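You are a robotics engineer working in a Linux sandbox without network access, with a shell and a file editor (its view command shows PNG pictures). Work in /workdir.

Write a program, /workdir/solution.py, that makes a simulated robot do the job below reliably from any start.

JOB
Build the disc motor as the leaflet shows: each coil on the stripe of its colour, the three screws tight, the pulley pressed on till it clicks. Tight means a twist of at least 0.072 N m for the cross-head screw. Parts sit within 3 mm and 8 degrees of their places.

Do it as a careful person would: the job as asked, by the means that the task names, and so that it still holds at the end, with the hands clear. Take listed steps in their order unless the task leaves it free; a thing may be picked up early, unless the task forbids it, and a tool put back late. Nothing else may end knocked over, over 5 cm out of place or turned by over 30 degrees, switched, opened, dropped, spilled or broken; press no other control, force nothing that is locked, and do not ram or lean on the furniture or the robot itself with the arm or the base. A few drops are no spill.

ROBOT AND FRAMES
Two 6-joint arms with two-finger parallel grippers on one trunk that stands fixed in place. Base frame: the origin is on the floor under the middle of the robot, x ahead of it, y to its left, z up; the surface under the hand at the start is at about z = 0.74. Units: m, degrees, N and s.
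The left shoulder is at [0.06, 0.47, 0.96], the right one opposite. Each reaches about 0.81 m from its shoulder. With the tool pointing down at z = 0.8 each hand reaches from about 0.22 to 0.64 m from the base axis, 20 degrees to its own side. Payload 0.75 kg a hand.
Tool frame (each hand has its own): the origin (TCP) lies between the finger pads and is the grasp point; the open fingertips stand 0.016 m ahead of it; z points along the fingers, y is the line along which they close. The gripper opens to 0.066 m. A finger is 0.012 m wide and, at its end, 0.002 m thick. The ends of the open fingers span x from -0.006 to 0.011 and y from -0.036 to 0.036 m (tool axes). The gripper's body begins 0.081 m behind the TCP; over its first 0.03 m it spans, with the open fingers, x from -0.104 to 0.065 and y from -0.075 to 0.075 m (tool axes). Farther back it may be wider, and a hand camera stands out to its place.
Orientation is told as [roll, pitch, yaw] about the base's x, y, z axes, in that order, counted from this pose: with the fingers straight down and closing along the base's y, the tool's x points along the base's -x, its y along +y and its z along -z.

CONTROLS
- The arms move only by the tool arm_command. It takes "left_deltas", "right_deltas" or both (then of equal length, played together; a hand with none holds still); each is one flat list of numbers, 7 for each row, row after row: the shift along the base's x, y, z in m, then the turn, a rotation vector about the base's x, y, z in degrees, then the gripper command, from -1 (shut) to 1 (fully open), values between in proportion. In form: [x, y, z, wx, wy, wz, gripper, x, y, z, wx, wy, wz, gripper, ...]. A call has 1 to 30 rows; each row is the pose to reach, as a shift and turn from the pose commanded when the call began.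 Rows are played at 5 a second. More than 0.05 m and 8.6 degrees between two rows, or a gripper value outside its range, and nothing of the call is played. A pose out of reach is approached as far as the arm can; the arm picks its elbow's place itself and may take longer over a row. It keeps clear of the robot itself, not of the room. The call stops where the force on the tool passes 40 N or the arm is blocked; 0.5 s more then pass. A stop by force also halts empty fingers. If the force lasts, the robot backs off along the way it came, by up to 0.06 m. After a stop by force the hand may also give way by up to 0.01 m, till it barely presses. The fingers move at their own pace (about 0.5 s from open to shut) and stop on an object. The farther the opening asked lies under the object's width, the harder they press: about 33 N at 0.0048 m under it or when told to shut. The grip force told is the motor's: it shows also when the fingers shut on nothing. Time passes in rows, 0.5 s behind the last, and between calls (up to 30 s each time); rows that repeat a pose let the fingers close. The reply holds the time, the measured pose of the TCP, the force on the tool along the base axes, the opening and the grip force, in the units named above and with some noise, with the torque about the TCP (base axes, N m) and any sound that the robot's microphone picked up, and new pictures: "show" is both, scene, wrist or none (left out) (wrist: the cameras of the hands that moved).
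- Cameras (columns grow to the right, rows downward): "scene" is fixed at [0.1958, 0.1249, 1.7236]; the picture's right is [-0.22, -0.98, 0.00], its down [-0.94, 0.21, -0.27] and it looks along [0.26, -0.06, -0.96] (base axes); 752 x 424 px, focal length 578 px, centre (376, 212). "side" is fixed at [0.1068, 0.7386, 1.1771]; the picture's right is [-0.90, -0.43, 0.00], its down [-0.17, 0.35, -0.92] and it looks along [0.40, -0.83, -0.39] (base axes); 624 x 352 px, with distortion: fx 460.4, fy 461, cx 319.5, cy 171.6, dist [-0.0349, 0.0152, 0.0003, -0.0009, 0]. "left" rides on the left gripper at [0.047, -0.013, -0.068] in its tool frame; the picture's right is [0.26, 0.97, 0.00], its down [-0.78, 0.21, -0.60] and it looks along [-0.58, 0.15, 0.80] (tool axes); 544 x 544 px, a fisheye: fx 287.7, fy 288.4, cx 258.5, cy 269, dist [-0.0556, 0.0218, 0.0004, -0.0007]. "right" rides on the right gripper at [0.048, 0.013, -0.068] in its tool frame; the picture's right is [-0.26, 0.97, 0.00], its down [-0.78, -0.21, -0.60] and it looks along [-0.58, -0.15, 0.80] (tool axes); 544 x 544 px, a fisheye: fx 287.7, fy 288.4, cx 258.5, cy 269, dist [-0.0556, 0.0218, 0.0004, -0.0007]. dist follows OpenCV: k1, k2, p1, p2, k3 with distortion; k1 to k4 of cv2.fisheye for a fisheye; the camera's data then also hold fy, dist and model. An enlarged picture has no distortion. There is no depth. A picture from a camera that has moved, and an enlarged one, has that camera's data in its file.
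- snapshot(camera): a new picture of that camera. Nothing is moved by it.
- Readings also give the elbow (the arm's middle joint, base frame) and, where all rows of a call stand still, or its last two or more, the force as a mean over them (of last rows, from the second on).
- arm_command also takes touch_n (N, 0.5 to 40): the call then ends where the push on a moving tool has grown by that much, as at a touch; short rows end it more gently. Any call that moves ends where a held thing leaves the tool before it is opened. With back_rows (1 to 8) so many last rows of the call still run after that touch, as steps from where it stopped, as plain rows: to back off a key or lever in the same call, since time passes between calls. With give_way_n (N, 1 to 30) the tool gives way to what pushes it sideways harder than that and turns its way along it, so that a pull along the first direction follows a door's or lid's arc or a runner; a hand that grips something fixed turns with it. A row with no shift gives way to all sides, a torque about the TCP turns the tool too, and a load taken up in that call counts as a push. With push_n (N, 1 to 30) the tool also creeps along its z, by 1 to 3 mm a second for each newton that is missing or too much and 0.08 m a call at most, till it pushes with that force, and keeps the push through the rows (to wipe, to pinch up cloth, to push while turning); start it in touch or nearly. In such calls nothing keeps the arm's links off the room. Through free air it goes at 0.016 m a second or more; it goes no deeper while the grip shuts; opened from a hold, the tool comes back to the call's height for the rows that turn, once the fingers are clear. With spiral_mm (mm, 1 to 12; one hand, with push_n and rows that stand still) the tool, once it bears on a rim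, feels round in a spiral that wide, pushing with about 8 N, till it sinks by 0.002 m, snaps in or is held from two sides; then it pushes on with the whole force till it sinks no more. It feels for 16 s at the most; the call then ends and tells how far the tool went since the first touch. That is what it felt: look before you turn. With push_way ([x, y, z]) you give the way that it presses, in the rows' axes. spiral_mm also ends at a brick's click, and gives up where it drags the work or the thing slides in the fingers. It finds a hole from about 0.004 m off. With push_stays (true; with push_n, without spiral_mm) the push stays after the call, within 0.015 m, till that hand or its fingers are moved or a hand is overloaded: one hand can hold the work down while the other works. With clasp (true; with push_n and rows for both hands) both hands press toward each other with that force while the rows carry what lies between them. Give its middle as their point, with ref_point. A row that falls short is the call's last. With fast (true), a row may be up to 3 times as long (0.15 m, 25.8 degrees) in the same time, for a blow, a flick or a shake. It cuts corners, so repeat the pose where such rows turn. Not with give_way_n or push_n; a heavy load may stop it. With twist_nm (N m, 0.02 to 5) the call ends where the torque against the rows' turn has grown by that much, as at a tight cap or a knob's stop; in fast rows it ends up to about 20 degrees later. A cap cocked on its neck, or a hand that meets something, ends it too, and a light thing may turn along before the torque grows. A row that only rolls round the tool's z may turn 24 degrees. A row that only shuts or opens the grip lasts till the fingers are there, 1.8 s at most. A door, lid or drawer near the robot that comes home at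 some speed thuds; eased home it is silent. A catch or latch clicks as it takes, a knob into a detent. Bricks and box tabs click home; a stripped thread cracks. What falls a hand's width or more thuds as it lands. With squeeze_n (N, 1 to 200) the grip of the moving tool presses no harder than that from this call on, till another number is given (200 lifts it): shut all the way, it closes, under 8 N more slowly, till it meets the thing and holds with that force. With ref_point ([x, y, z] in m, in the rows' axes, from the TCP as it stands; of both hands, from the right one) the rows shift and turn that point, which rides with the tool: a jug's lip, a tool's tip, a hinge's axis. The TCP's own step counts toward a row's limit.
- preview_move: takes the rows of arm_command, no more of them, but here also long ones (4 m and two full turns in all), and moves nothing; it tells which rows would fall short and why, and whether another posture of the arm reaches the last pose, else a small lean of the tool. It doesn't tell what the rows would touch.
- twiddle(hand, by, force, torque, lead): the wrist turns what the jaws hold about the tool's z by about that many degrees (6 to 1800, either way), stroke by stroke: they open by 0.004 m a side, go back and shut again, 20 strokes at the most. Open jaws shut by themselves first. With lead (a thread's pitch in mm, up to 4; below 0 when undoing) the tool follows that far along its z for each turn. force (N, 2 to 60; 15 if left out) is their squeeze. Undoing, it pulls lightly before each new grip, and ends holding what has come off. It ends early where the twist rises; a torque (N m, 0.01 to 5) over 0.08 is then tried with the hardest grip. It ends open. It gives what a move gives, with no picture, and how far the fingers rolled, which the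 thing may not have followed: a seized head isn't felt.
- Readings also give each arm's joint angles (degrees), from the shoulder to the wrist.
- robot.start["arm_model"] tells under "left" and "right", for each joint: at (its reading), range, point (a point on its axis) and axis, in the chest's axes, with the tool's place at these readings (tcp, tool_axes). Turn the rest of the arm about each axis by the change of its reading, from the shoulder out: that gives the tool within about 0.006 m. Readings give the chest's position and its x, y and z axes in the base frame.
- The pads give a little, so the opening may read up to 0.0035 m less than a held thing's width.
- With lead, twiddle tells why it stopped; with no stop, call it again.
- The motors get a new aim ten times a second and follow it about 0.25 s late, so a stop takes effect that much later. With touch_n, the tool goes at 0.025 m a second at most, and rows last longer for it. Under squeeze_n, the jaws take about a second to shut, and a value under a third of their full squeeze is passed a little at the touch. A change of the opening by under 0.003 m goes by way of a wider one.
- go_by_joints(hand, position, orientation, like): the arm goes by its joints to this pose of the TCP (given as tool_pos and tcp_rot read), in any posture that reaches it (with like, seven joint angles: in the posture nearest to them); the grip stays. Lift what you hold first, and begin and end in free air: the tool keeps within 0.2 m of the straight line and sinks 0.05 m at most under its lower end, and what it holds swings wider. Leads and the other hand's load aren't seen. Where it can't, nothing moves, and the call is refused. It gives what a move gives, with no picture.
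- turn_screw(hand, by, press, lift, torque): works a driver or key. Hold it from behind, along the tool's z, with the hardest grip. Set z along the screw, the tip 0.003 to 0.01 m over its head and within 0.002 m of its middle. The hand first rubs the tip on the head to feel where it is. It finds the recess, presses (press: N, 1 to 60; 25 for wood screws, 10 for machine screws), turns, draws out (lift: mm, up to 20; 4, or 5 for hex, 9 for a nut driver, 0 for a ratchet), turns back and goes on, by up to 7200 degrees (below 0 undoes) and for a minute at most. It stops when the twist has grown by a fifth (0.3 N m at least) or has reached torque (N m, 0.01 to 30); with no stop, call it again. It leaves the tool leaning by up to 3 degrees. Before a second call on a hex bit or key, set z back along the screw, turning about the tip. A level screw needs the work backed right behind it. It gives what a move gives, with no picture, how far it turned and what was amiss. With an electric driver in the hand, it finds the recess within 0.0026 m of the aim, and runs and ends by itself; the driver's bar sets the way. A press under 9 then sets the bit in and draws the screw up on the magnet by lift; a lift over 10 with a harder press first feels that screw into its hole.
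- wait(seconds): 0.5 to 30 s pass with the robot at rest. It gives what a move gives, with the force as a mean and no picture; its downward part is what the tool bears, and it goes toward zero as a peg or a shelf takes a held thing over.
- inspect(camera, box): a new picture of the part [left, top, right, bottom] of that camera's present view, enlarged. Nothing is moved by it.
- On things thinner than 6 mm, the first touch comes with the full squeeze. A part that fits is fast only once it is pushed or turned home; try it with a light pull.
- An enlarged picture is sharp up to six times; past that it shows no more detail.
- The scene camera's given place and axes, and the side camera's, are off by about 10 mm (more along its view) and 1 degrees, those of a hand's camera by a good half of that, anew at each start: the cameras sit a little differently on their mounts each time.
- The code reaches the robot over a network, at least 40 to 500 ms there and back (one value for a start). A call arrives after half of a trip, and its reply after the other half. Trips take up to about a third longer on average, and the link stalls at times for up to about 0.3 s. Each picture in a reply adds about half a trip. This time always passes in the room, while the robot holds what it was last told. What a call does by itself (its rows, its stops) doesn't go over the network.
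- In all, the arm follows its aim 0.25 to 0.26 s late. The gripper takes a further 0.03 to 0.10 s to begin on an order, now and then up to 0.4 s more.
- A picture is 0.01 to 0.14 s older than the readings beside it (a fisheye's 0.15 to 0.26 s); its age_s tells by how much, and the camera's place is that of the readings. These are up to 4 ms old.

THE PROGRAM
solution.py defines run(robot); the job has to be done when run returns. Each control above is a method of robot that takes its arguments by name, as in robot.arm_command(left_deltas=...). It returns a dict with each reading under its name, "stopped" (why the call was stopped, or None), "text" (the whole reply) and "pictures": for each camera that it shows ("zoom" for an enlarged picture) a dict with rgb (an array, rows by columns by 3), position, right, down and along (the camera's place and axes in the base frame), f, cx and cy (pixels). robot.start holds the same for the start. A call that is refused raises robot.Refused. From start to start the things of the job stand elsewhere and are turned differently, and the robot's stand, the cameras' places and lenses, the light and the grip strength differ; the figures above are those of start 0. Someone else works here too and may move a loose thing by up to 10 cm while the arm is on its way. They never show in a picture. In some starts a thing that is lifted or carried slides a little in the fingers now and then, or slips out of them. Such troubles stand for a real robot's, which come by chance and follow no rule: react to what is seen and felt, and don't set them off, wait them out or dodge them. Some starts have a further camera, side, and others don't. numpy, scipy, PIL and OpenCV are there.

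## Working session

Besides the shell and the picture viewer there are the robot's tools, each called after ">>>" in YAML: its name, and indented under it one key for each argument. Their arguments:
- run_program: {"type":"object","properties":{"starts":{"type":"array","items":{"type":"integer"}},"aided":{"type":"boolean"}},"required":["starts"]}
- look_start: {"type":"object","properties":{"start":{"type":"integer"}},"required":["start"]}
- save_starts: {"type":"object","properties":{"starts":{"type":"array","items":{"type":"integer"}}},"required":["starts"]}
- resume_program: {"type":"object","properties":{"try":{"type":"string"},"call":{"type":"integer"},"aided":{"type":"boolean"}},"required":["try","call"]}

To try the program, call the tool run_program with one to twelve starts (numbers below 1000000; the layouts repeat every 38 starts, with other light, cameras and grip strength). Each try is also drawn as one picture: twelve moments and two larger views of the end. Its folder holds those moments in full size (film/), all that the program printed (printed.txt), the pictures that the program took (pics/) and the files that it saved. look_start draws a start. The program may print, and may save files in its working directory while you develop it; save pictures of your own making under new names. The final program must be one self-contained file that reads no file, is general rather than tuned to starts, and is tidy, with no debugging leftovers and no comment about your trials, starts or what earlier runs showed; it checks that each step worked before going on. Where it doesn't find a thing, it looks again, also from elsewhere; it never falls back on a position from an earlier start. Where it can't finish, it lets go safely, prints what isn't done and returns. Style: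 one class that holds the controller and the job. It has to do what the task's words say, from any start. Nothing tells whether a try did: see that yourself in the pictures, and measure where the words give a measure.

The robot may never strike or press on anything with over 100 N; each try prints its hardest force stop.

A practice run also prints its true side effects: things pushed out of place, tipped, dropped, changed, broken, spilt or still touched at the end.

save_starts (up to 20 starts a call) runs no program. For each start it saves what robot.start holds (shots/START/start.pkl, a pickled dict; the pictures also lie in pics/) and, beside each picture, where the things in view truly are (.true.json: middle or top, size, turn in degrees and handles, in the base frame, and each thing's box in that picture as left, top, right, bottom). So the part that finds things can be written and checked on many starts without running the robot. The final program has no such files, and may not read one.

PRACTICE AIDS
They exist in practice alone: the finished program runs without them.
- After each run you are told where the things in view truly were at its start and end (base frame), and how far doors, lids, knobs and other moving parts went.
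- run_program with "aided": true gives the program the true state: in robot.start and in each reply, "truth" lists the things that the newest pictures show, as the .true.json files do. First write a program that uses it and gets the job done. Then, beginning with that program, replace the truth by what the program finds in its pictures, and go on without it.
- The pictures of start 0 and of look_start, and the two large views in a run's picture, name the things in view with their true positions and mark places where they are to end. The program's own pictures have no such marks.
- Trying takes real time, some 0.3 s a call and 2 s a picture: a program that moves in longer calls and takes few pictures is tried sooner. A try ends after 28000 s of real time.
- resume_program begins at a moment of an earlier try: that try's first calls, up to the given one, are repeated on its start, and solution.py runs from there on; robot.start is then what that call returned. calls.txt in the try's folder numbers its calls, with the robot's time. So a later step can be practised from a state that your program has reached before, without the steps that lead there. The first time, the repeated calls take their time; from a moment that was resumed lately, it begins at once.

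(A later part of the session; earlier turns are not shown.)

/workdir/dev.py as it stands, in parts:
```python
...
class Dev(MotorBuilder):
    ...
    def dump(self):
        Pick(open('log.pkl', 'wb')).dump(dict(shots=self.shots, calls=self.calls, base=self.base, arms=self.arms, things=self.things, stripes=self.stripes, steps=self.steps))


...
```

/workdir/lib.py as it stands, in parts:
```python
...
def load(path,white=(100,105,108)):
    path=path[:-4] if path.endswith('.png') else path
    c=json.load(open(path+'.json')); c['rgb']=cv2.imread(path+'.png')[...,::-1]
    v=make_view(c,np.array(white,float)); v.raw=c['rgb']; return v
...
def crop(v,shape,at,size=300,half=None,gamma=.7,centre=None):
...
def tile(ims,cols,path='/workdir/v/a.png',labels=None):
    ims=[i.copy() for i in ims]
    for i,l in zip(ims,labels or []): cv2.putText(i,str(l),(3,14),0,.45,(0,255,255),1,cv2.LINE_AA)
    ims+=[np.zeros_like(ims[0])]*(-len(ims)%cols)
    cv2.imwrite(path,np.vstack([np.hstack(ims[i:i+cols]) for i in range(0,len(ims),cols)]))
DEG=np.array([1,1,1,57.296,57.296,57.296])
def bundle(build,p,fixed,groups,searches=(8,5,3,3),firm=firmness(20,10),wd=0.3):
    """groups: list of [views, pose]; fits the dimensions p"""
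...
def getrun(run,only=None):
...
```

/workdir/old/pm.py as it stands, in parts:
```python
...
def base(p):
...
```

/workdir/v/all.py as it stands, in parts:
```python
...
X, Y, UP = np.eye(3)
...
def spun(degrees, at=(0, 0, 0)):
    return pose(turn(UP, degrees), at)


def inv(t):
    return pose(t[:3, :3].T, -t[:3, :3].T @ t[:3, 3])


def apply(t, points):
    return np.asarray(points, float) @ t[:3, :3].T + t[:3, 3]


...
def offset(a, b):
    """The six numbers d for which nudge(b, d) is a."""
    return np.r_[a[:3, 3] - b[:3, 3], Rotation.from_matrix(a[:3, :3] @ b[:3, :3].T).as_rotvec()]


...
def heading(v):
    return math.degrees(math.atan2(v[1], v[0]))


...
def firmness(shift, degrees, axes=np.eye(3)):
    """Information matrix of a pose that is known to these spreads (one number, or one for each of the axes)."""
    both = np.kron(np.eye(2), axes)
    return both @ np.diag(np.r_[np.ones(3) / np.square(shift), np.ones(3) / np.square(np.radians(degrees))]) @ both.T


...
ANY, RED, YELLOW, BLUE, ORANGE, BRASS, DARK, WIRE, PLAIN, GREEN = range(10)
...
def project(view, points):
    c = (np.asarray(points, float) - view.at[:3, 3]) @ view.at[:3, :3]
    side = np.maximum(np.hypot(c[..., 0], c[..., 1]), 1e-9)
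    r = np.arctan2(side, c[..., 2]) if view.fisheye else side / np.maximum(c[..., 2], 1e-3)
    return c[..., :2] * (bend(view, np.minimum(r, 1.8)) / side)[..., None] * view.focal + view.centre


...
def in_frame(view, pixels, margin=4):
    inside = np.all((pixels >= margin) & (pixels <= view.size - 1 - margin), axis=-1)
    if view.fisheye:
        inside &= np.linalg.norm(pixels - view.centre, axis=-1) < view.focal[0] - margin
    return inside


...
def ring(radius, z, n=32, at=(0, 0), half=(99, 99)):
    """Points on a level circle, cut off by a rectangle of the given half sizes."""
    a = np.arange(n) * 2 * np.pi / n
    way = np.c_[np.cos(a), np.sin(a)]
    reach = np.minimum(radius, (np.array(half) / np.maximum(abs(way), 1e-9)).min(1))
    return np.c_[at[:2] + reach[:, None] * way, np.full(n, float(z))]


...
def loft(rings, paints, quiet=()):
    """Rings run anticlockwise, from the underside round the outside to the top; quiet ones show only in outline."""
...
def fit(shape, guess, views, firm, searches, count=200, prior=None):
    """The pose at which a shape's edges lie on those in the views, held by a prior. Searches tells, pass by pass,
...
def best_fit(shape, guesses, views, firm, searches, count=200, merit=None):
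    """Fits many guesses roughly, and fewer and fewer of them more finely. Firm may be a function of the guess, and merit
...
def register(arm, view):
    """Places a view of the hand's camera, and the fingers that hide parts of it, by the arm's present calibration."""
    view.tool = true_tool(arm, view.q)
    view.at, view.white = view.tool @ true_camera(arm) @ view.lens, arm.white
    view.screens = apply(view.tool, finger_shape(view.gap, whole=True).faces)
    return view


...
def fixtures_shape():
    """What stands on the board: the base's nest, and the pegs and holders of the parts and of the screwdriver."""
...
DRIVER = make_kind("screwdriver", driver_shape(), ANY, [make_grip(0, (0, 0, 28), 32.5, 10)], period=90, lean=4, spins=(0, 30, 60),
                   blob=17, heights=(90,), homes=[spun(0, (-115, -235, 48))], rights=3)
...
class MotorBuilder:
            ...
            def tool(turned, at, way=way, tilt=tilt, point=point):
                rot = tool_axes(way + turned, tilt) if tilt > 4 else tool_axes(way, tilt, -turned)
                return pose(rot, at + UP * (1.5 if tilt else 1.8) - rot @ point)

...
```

View /workdir/v/a.png

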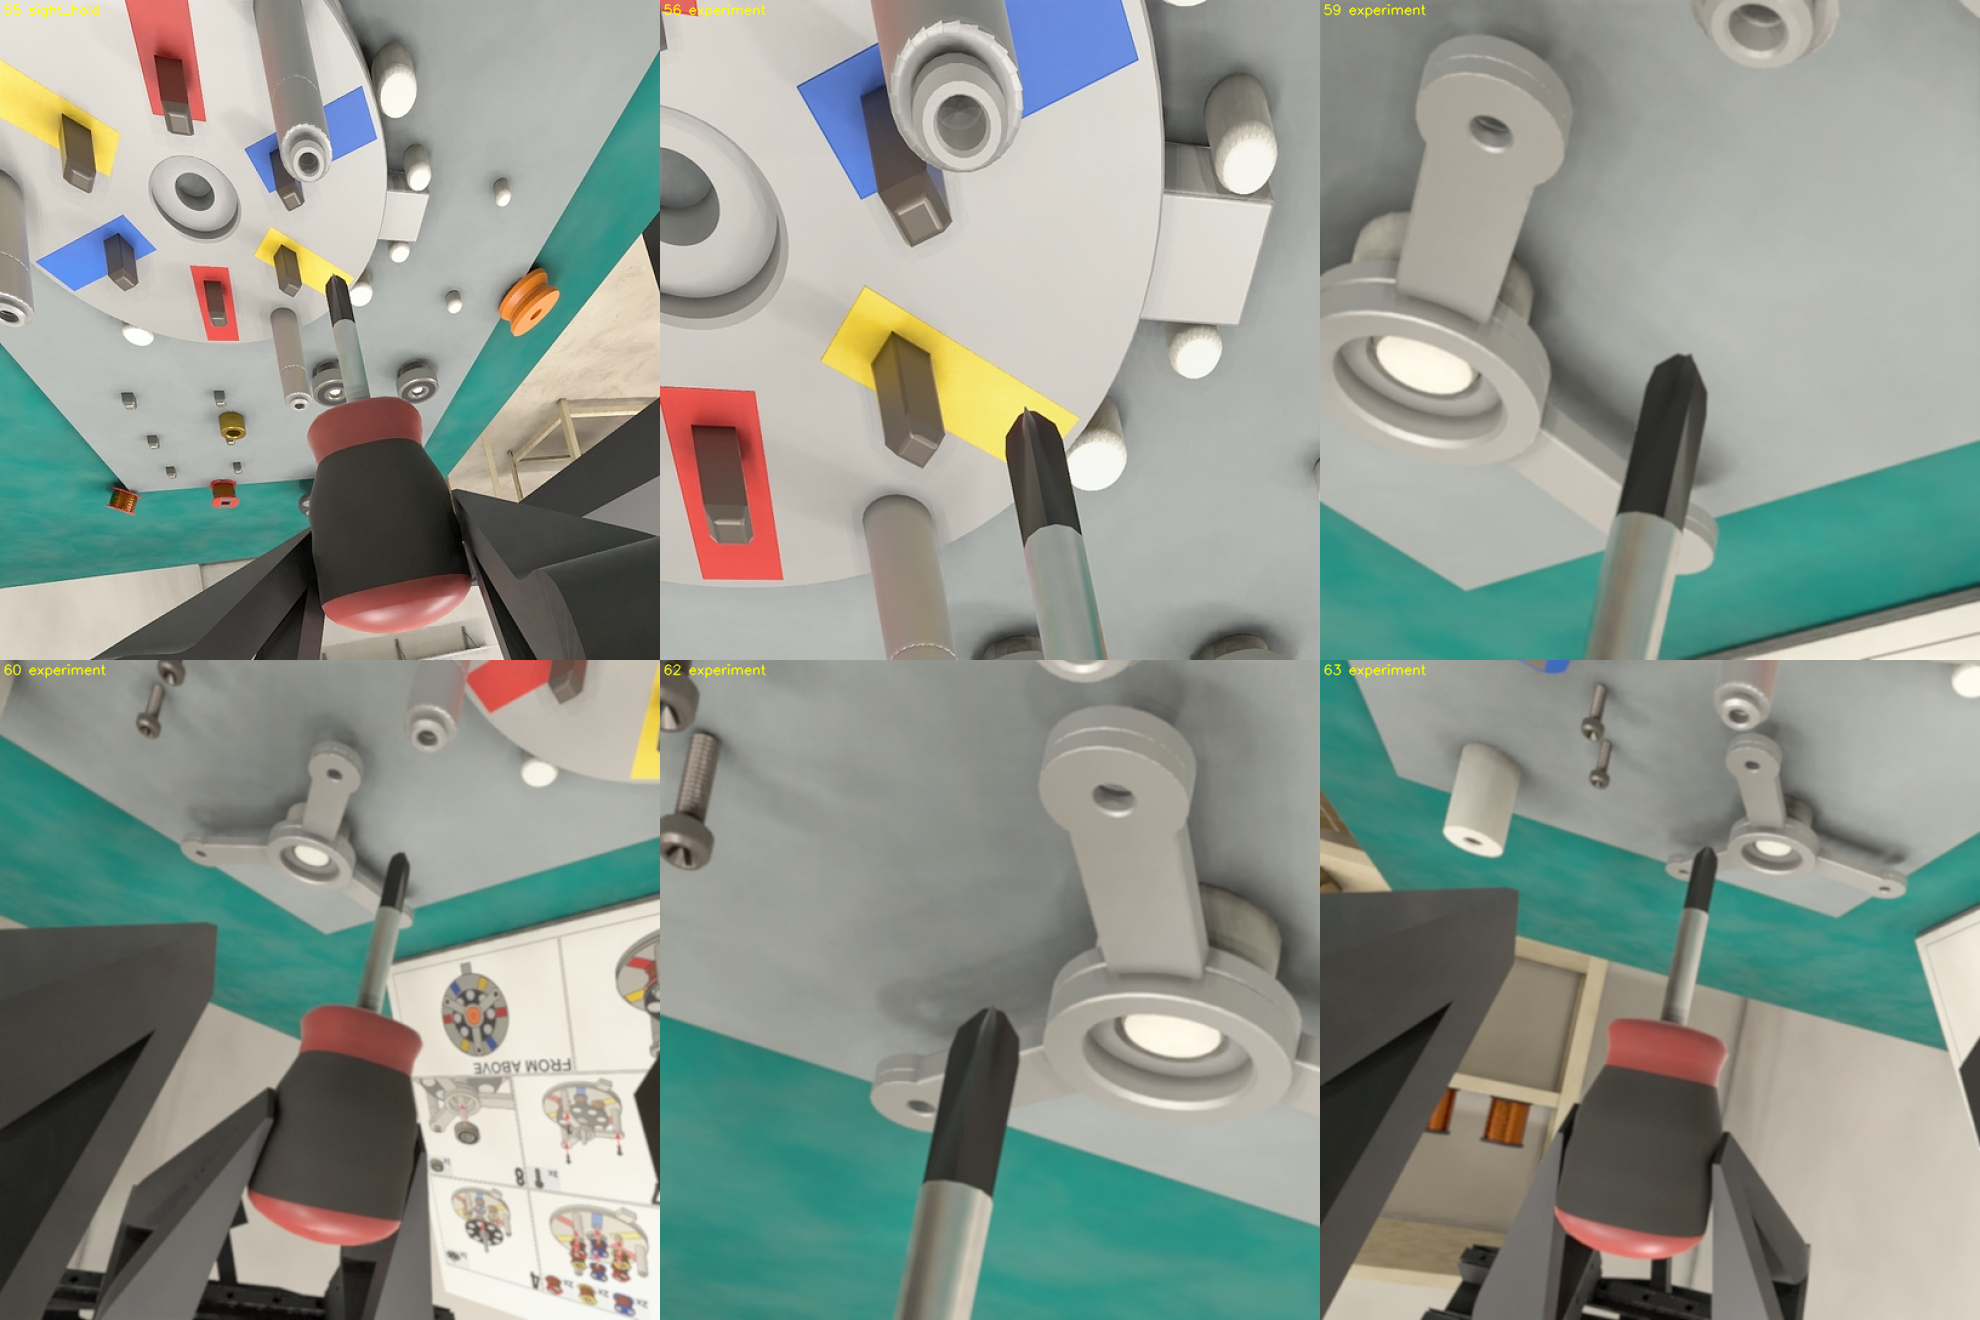

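```bash
cd /workdir && cat > v/d3.py <<'E'
exec(open('/workdir/lib.py').read())
def section(radius, z, power):
    way = ring(1, 0)
    return way * radius / (abs(way) ** power).sum(1, keepdims=True) ** (1 / power) + UP * (z - 48)
def build(p):
    S=[(0,p['zt'],2),(p['rt'],p['zt'],2),(p['rs'],p['zt']+p['c'],2),(p['rs'],p['zb'],2),(p['rs'],p['z0'],2),(p['r0']-1.5,p['z0'],p['e0']),(p['r0'],p['z0']+2,p['e0']),(p['rw'],p['z0']+7,p['e0']),(p['r1'],p['z1'],p['e1']),
       (p['r2'],59,p['e2']),(p['r3'],65,p['e']),(p['r3b'],73,p['e']),(p['r4'],p['z4'],p['e']),(p['r5'],p['z4']+3,p['e']),(p['r6'],p['z6']-2,p['e']),(0,p['z6'],2)]
    return loft([section(*s) for s in S],[ANY,DARK,DARK,ANY,RED,RED,RED,RED,DARK,DARK,DARK,DARK,RED,RED,RED],(0,1,2,5,6,7,9,10,11,13,14,15))
p=dict(zt=1,rt=1,c=3,rs=3,zb=15,z0=42,r0=12.6,rw=11.6,z1=54,r1=12.6,r2=14.3,r3=15.8,r3b=16.3,r4=16.4,z4=87,r5=15.4,r6=10,z6=96,e0=2.5,e1=2.6,e2=2.7,e=2.8)
groups=[]; info=[]
def add(V,at,firm,spins=(0,)):
    f=best_fit(build(p),[at@spun(s) for s in spins],V,firm,(4,2.5,1.5,1),500); groups.append([V,f.at]); info.append((V[0].file.split('/')[3],[v.n for v in V])); print(info[-1],round(f.score,2),offset(f.at,at)*DEG)
for run,holds in (('030_start1',((45,46,47),(50,51),(84,85,86),(90,91))),('030_start3',((43,44,45),(48,49))),('030_start5',((49,50,51),(55,56),(93,94,95),(98,99))),('030_start9',((46,47,48),(51,52)))):
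    L=getrun(run); byn={v.n:v for v in L.views}
    for h in holds:
        V=[byn[n] for n in h]; add(V,V[1].tool@V[1].hold,firmness(2,(3,3,15)),(0,-20,20,-40,40))
    if run=='030_start5':
        for h in ((59,60),(62,63)): add([byn[n] for n in h],byn[56].tool@byn[56].hold,firmness(3,(3,3,15)),(0,-20,20,-40,40))
    at=L.base@DRIVER.homes[0]@spun(9); pt=at[:3,3]+UP*20
    V=[register(v.arm,v) for v in L.views if v.n<40 and in_frame(v,project(v,pt),40) and np.linalg.norm(v.at[:3,3]-pt)<330 and v.arm.hand=='right']
    for v in V: v.screens=np.r_[v.screens,apply(L.base,fixtures_shape().faces)]
    add(V,at,firmness(1,(.3,.3,10)))
p,poses=bundle(build,p,('z0',),groups,(7,5,4,3,3,3),firmness(2,(2,2,8)))
for g,a,i in zip(groups,poses,info): print(i,offset(a,g[1])*DEG,round(heading(a[:3,0])%90,1),(inv(g[0][0].tool)@a)[:3,3])
s=build(p); tile([crop(max(g[0],key=lambda v:(not v.fisheye,-v.focal[0])),s,a,400,gamma=.55) for g,a in zip(groups,poses)],5,labels=[i[1] for i in info])
pickle.dump((p,groups and [(i,a) for i,a in zip(info,poses)]),open('v/drv.pkl','wb'))
E
time python3 v/d3.py
```

```text
('030_start1', [45, 46, 47]) 0.55 [ 0.09 -0.14 -0.76 -0.02  0.26  3.06]
('030_start1', [50, 51]) 0.45 [ 0.04 -0.22 -0.89  0.15  0.4   3.55]
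('030_start1', [84, 85, 86]) 0.53 [-1.02 -1.16 -0.03 -1.23  1.25 -1.68]
('030_start1', [90, 91]) 0.51 [-0.7   1.48 -0.94 -0.14 -0.37  4.91]
('030_start1', [33, 35, 39]) 0.66 [-0.05  0.11 -0.3  -0.11  0.25  0.44]
('030_start3', [43, 44, 45]) 0.55 [ 0.32 -0.07 -0.98  0.19  0.05  1.26]
('030_start3', [48, 49]) 0.43 [ 0.08  0.95 -2.02  1.68  1.16  1.07]
('030_start3', [29, 33, 35, 39]) 0.61 [-0.32 -0.03  0.71 -0.07 -0.04 -0.16]
('030_start5', [49, 50, 51]) 0.6 [ 0.22 -2.38 -0.08 -2.11 -0.18  0.85]
('030_start5', [55, 56]) 0.59 [-0.54  2.44  0.06  1.98  0.29  4.09]
('030_start5', [93, 94, 95]) 0.67 [ 0.27 -0.41 -0.53 -0.04  0.06 -4.15]
('030_start5', [98, 99]) 0.62 [ 0.31 -0.07 -0.4  -0.28 -0.14 -4.87]
('030_start5', [59, 60]) 0.53 [  2.9   -2.11   0.57   2.64   2.78 -51.17]
('030_start5', [62, 63]) 0.4 [ -1.28   2.52   1.49   2.83   2.15 -23.36]
('030_start5', [29, 33, 35, 39]) 0.69 [-0.46  0.05  0.71 -0.14 -0.4   6.84]
('030_start9', [46, 47, 48]) 0.56 [ 0.2  -2.4  -1.57  1.71 -0.03  7.53]
('030_start9', [51, 52]) 0.62 [ 2.72  0.39 -1.98  0.35  2.   51.76]
('030_start9', [5, 28, 32, 34, 38]) 0.58 [-0.08 -0.42  0.49  0.22 -0.12  3.23]
zt=-1.17(0.13) rt=1.14(0.07) c=3.43(0.10) rs=2.99(0.00) zb=13.57(0.06) r0=13.93(0.01) rw=12.56(0.03) z1=52.50(0.03) r1=12.91(0.03) r2=15.30(0.01) r3=16.01(0.01) r3b=16.43(0.01) r4=16.43(0.01) z4=84.09(0.04) r5=15.75(0.02) r6=10.25(0.05) z6=92.73(0.04) e0=2.43(0.01) e1=2.44(0.02) e2=2.59(0.01) e=2.64(0.01)
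('030_start1', [45, 46, 47]) [ 0.2  -0.01  2.72  0.04 -0.33 -1.9 ] 13.6 [ 0.99  0.2  31.76]
('030_start1', [50, 51]) [ 0.13  0.06  3.01 -0.07 -0.39 -2.27] 4.5 [ 1.21  0.31 31.43]
('030_start1', [84, 85, 86]) [ 1.41  1.57  3.53 -0.33 -0.07  2.11] 75.9 [18.37  0.21 23.86]
('030_start1', [90, 91]) [ 0.73 -1.21  3.07 -0.45 -0.17 -4.42] 64.2 [18.32  0.41 23.46]
('030_start1', [33, 35, 39]) [ 0.56 -0.03  2.53 -0.01 -0.92  0.36] 12.7 [ -16.35 -155.23  142.89]
('030_start3', [43, 44, 45]) [ 0.2  -0.07  2.7  -0.28 -0.33 -1.11] 9.1 [ 2.41 -0.26 33.6 ]
('030_start3', [48, 49]) [ 0.36 -0.58  3.34 -1.   -0.92 -0.23] 29.1 [ 2.66 -0.32 33.22]
('030_start3', [29, 33, 35, 39]) [ 0.61 -0.28  2.48 -0.44 -1.01  0.19] 8.1 [-178.81 -166.32   35.91]
('030_start5', [49, 50, 51]) [ -0.31   2.59   3.64  -1.08   0.07 -15.32] 25.2 [19.71 -0.05 23.98]
('030_start5', [55, 56]) [  0.72  -2.51   3.45   0.52   0.49 -17.06] 37.3 [19.91 -0.09 24.11]
('030_start5', [93, 94, 95]) [-0.86  0.92  3.46 -0.02  0.25  0.89] 57.0 [14.27 -0.2  29.61]
('030_start5', [98, 99]) [-0.76 -0.21  2.95 -0.22  0.27  2.75] 30.8 [14.11 -0.3  30.11]
('030_start5', [59, 60]) [-2.27  2.05  2.82 -0.1  -1.99 20.49] 19.7 [-28.67  -7.94  55.84]
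('030_start5', [62, 63]) [ 1.09 -4.03  3.97 -1.3  -1.18  1.3 ] 28.3 [-36.93  -6.65  55.18]
('030_start5', [29, 33, 35, 39]) [-0.2   0.3   2.87  0.25  0.22 -1.7 ] 17.2 [-194.78 -138.34   28.3 ]
('030_start9', [46, 47, 48]) [-0.14  2.03  3.47 -0.7   0.18 -8.27] 6.0 [20.41  0.19 23.55]
('030_start9', [51, 52]) [-1.33 -0.34  3.2   0.53  0.01 12.25] 73.3 [20.47 -0.35 24.54]
('030_start9', [5, 28, 32, 34, 38]) [-0.13 -0.2   3.09 -0.51  0.01 -0.83] 4.9 [ -6.17 -18.45 211.03]
real	0m8.644s
user	0m8.226s
sys	0m0.413s
```

View /workdir/v/a.png

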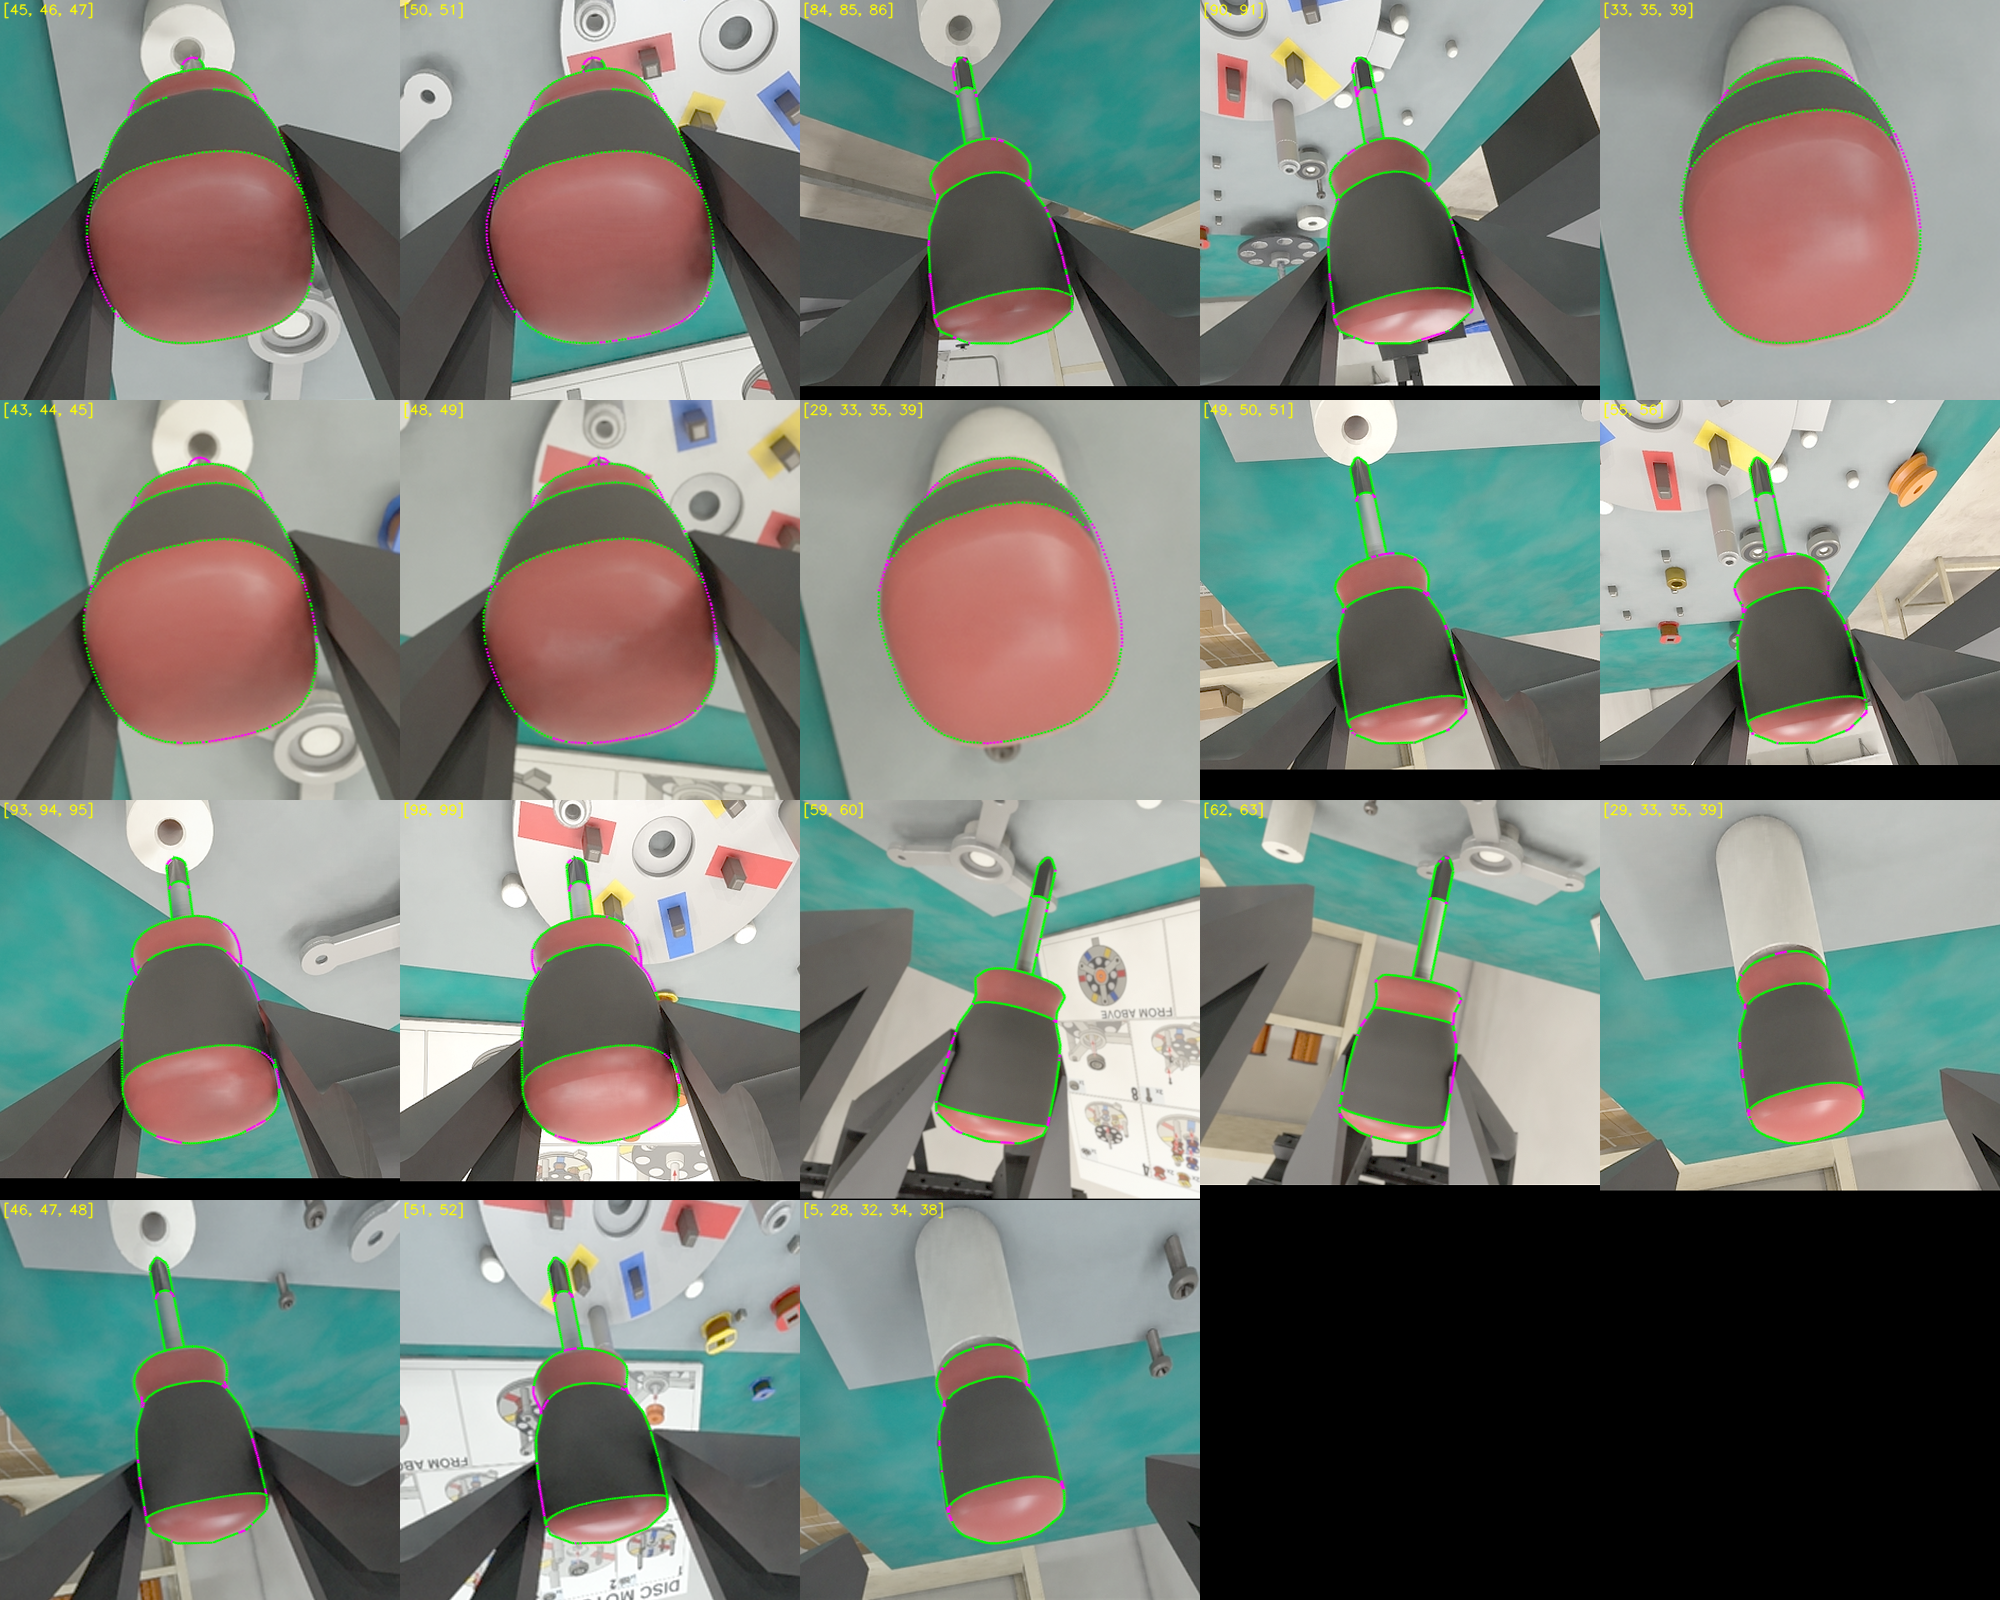

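```bash
cd /workdir && python3 - <<'E'
s=open('v/d3.py').read()
s=s.replace('''def section(radius, z, power):
    way = ring(1, 0)
    return way * radius /''','''def section(radius, z, power, k=1):
    way = ring(1, 0)
    return way * (k,1,1) * radius /''')
s=s.replace("loft([section(*s) for s in S]","loft([section(*s,1 if i<5 else p['k0'] if i<8 else p['k1'] if i<10 else p['k']) for i,s in enumerate(S)]")
s=s.replace("p=dict(zt=1,rt=1,c=3,rs=3,zb=15,z0=42,r0=12.6,rw=11.6,z1=54,r1=12.6,r2=14.3,r3=15.8,r3b=16.3,r4=16.4,z4=87,r5=15.4,r6=10,z6=96,e0=2.5,e1=2.6,e2=2.7,e=2.8)",
"p=dict(zt=1.5,rt=1,c=3.4,rs=3,zb=16.3,z0=44.8,r0=13.4,rw=12.1,z1=55.3,r1=12.4,r2=14,r3=15.2,r3b=15.8,r4=15.9,z4=86.9,r5=15.2,r6=9.8,z6=95.5,e0=2.45,e1=2.45,e2=2.6,e=2.64,k=1.08,k0=1.08,k1=1.08)")
s=s.replace("(0,-20,20,-40,40)","range(-90,90,20)")
s=s.replace("heading(a[:3,0])%90","heading(a[:3,0])%180")
open('v/d3.py','w').write(s)
E
time python3 v/d3.py
```

```text
('030_start1', [45, 46, 47]) 0.51 [ 0.6   0.14 -0.59 -0.05  0.07 -1.91]
('030_start1', [50, 51]) 0.51 [ 0.19  0.07  0.8  -0.   -0.22 -1.41]
('030_start1', [84, 85, 86]) 0.63 [ 0.18  0.54  0.63 -1.8   0.8   3.43]
('030_start1', [90, 91]) 0.62 [-0.16  0.84 -1.03 -1.   -0.51  2.74]
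('030_start1', [33, 35, 39]) 0.7 [ 0.82  0.25 -0.67  0.05 -0.59  0.83]
('030_start3', [43, 44, 45]) 0.52 [ 0.38  0.16  0.83  0.01 -0.4  -1.29]
('030_start3', [48, 49]) 0.48 [ 0.22  0.64  0.28  0.83  0.21 -0.5 ]
('030_start3', [29, 33, 35, 39]) 0.65 [ 0.67 -0.    0.23  0.09 -0.9   0.84]
('030_start5', [49, 50, 51]) 0.74 [ -0.17  -0.64   0.25  -2.92   0.45 -26.89]
('030_start5', [55, 56]) 0.73 [  0.18   0.53   0.47   2.1    0.65 -28.7 ]
('030_start5', [93, 94, 95]) 0.74 [-0.48  0.34  0.28  0.07  0.42 -0.35]
('030_start5', [98, 99]) 0.69 [-0.57 -0.33  0.3  -0.51  0.15 -0.9 ]
('030_start5', [59, 60]) 0.61 [  0.79  -0.07   0.53   2.88   1.4  -17.97]
('030_start5', [62, 63]) 0.53 [  -0.32   -1.55    2.71    0.09    0.52 -109.  ]
('030_start5', [29, 33, 35, 39]) 0.71 [-0.46  0.27  0.63  0.09 -0.36  2.  ]
('030_start9', [46, 47, 48]) 0.71 [ 0.16 -0.77 -1.24  1.24  0.25 -0.08]
('030_start9', [51, 52]) 0.73 [ 1.31  0.18 -1.59 -0.39  1.69 -0.89]
('030_start9', [5, 28, 32, 34, 38]) 0.58 [-0.2  -0.81  0.44 -0.18 -0.14  0.62]
zt=1.74(0.12) rt=1.27(0.06) c=3.51(0.09) rs=3.00(0.00) zb=16.47(0.06) r0=13.05(0.02) rw=12.18(0.03) z1=55.36(0.03) r1=12.13(0.04) r2=13.46(0.04) r3=15.38(0.01) r3b=16.01(0.01) r4=16.07(0.01) z4=87.29(0.03) r5=15.28(0.02) r6=9.71(0.05) z6=95.89(0.03) e0=2.71(0.01) e1=2.69(0.02) e2=2.73(0.02) e=2.73(0.01) k=1.04(0.00) k0=1.06(0.00) k1=1.06(0.00)
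('030_start1', [45, 46, 47]) [-0.37 -0.15 -0.54  0.    0.16  2.1 ] 12.7 [ 0.99  0.35 34.85]
('030_start1', [50, 51]) [-0.06 -0.14 -1.84 -0.05  0.57  1.5 ] 3.3 [ 1.19  0.48 34.58]
('030_start1', [84, 85, 86]) [ 0.11  0.02 -0.22 -0.18  0.39 -2.45] 166.4 [20.28  0.14 26.29]
('030_start1', [90, 91]) [ 0.07 -0.3  -0.05  0.44  0.24 -3.48] 63.0 [20.12  0.36 26.14]
('030_start1', [33, 35, 39]) [-0.29 -0.11 -0.34 -0.09  0.22  0.26] 13.0 [ -16.36 -155.17  146.12]
('030_start3', [43, 44, 45]) [-0.01 -0.15 -1.98  0.02  0.5   0.78] 8.4 [ 2.53 -0.07 36.47]
('030_start3', [48, 49]) [-0.04 -0.16 -1.74 -0.1   0.45  1.13] 28.9 [ 2.8  -0.08 36.  ]
('030_start3', [29, 33, 35, 39]) [-0.26 -0.19 -0.39 -0.25  0.14  0.03] 8.9 [-179.24 -166.49   39.23]
('030_start5', [49, 50, 51]) [-0.07  0.62  0.14 -0.71 -0.07  1.92] 14.7 [21.81 -0.25 26.35]
('030_start5', [55, 56]) [ 0.08 -0.34 -0.05  0.59  0.11  0.85] 22.5 [22.04 -0.3  26.36]
('030_start5', [93, 94, 95]) [-0.13  0.08 -0.28 -0.15 -0.19 -1.23] 148.7 [15.49 -0.29 32.28]
('030_start5', [98, 99]) [-0.05 -0.06 -0.46  0.1  -0.17 -1.28] 30.7 [15.39 -0.32 32.49]
('030_start5', [59, 60]) [ 0.14 -0.25 -0.28 -0.09 -0.01 -7.97] 24.4 [-26.73  -7.87  58.33]
('030_start5', [62, 63]) [ 0.25 -0.3  -0.23  0.6  -0.41  1.04] 122.4 [-34.89  -6.58  57.37]
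('030_start5', [29, 33, 35, 39]) [-0.21 -0.07 -0.24 -0.19  0.16  1.44] 15.5 [-195.4  -138.64   31.43]
('030_start9', [46, 47, 48]) [-0.08  0.24 -0.11 -0.4  -0.16 -0.38] 6.3 [22.59  0.17 25.96]
('030_start9', [51, 52]) [-0.25 -0.03 -0.11  0.04 -0.34 -0.56] 97.8 [22.71 -0.2  26.43]
('030_start9', [5, 28, 32, 34, 38]) [-0.    0.08 -0.14 -0.19  0.    2.33] 5.5 [ -5.82 -18.36 214.29]
real	0m9.483s
user	0m9.113s
sys	0m0.396s
```

View /workdir/v/a.png

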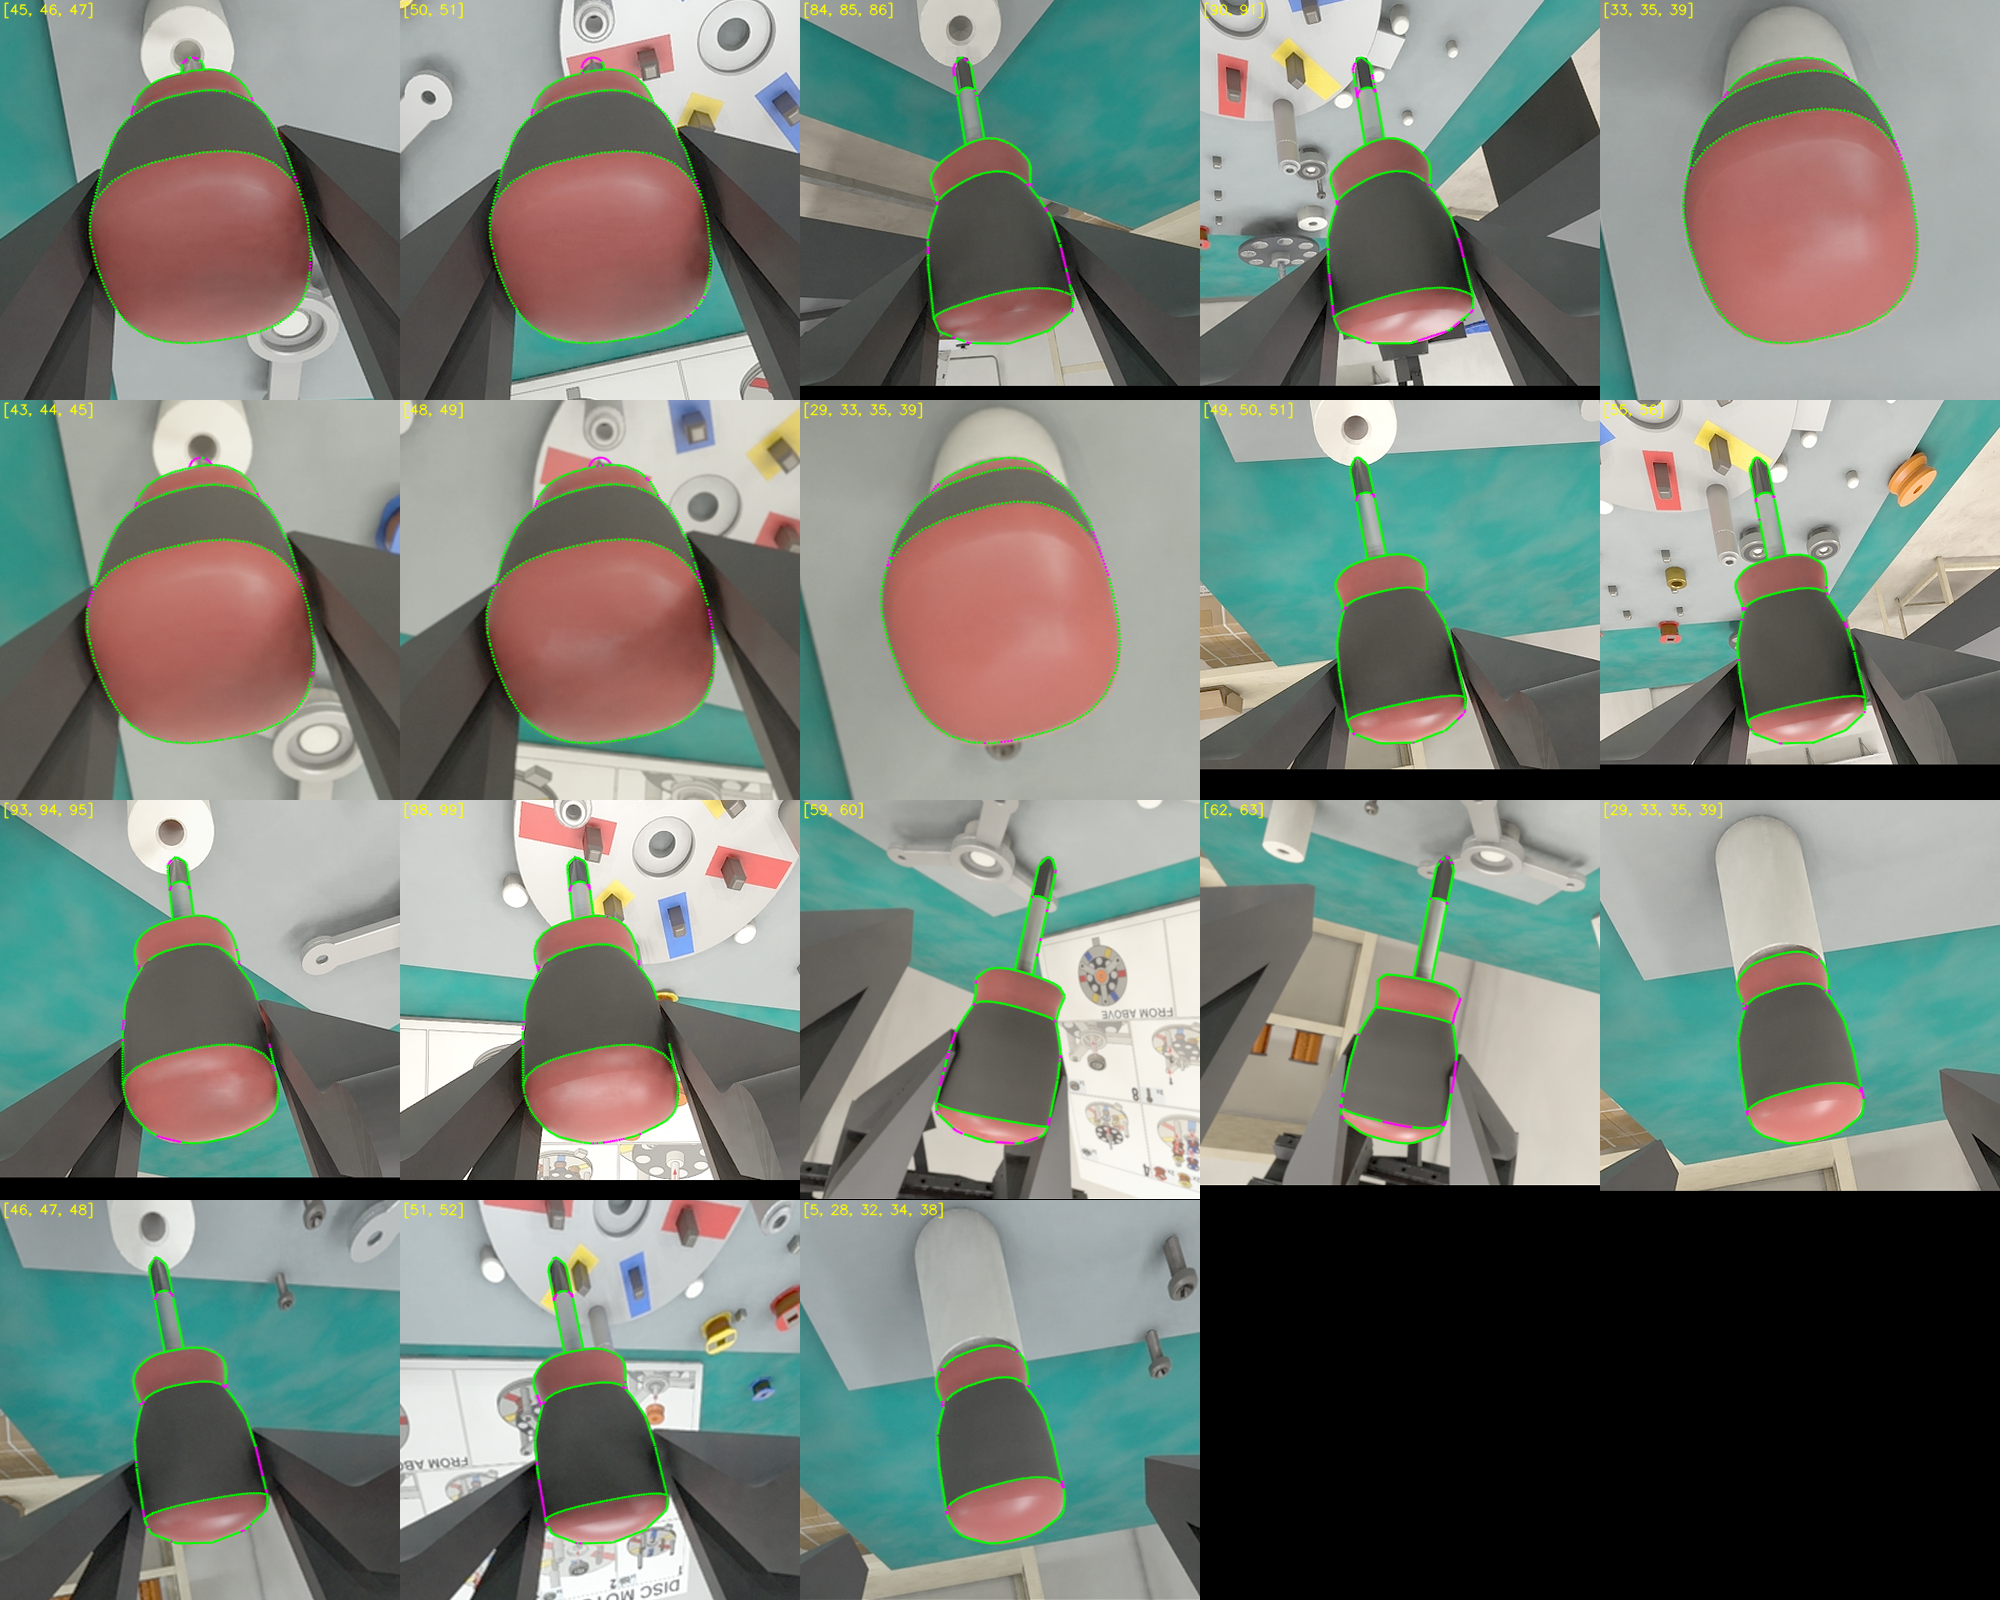

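```bash
cd /workdir && cat > v/d4.py <<'E'
s=open('/workdir/v/d3.py').read(); exec(s[:s.index('p=dict(')])
p,G=pickle.load(open('v/drv.pkl','rb')); S=build(p); ims=[];labs=[]
for (run,ns),at in G:
    if len(ns)>3 or ns[0]<40: continue
    L=getrun(run,set(ns)); V=L.views
    sc=[fit(S,at@spun(k),V,firmness(2,(3,3,.2)),(2.5,1.5,1),500).score for k in range(0,180,15)]
    v=max(V,key=lambda v:v.focal[0]); tip=apply(at,UP*(p['zt']-48+4)); eye=apply(inv(at),v.at[:3,3])
    print(run,ns,np.array(sc),'eye azimuth %.0f'%heading(eye),'closing %.0f'%heading(inv(at)[:3,:3]@v.tool[:3,1]))
    c=project(v,tip); h=v.focal[0]*7/np.linalg.norm(tip-v.at[:3,3]); k=200/h
    ims.append(cv2.warpAffine(((v.raw[...,::-1]/255.)**.5*255).astype('u1'),np.array([[k,0,200-c[0]*k],[0,k,200-c[1]*k]]),(400,400),flags=cv2.INTER_CUBIC)); labs.append('%s %d eye %.0f'%(run,v.n,heading(eye)))
tile(ims,5,labels=labs)
E
python3 v/d4.py
```

```text
030_start1 [45, 46, 47] [0.78 0.38 0.22 0.19 0.27 0.42 0.53 0.43 0.26 0.21 0.27 0.39] eye azimuth 171 closing 91
030_start1 [50, 51] [0.73 0.28 0.21 0.19 0.24 0.35 0.47 0.37 0.23 0.18 0.22 0.33] eye azimuth 171 closing 91
030_start1 [84, 85, 86] [0.66 0.55 0.45 0.42 0.44 0.54 0.59 0.53 0.46 0.43 0.44 0.55] eye azimuth 59 closing -26
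030_start1 [90, 91] [0.69 0.56 0.44 0.4  0.43 0.5  0.6  0.55 0.47 0.44 0.46 0.56] eye azimuth 60 closing -25
030_start3 [43, 44, 45] [0.73 0.35 0.22 0.2  0.26 0.36 0.51 0.43 0.28 0.19 0.22 0.38] eye azimuth 168 closing 92
030_start3 [48, 49] [0.71 0.28 0.19 0.15 0.2  0.26 0.49 0.38 0.2  0.14 0.16 0.27] eye azimuth 167 closing 91
030_start5 [49, 50, 51] [0.81 0.7  0.65 0.63 0.6  0.65 0.64 0.67 0.64 0.63 0.63 0.7 ] eye azimuth 85 closing 5
030_start5 [55, 56] [0.8  0.69 0.61 0.61 0.62 0.67 0.61 0.65 0.61 0.6  0.62 0.68] eye azimuth 86 closing 6
030_start5 [93, 94, 95] [0.78 0.57 0.42 0.41 0.45 0.54 0.58 0.53 0.42 0.41 0.44 0.56] eye azimuth 169 closing 90
030_start5 [98, 99] [0.75 0.51 0.4  0.39 0.43 0.49 0.5  0.51 0.42 0.38 0.4  0.5 ] eye azimuth 169 closing 91
030_start5 [59, 60] [0.65 0.62 0.61 0.58 0.56 0.62 0.59 0.58 0.57 0.6  0.6  0.6 ] eye azimuth -71 closing -164
030_start5 [62, 63] [0.53 0.5  0.46 0.45 0.48 0.52 0.5  0.47 0.44 0.46 0.47 0.46] eye azimuth -19 closing -113
030_start9 [46, 47, 48] [0.75 0.64 0.57 0.55 0.57 0.6  0.61 0.61 0.56 0.56 0.59 0.68] eye azimuth 92 closing 10
030_start9 [51, 52] [0.77 0.67 0.63 0.62 0.63 0.67 0.67 0.62 0.6  0.63 0.65 0.7 ] eye azimuth 93 closing 10
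```

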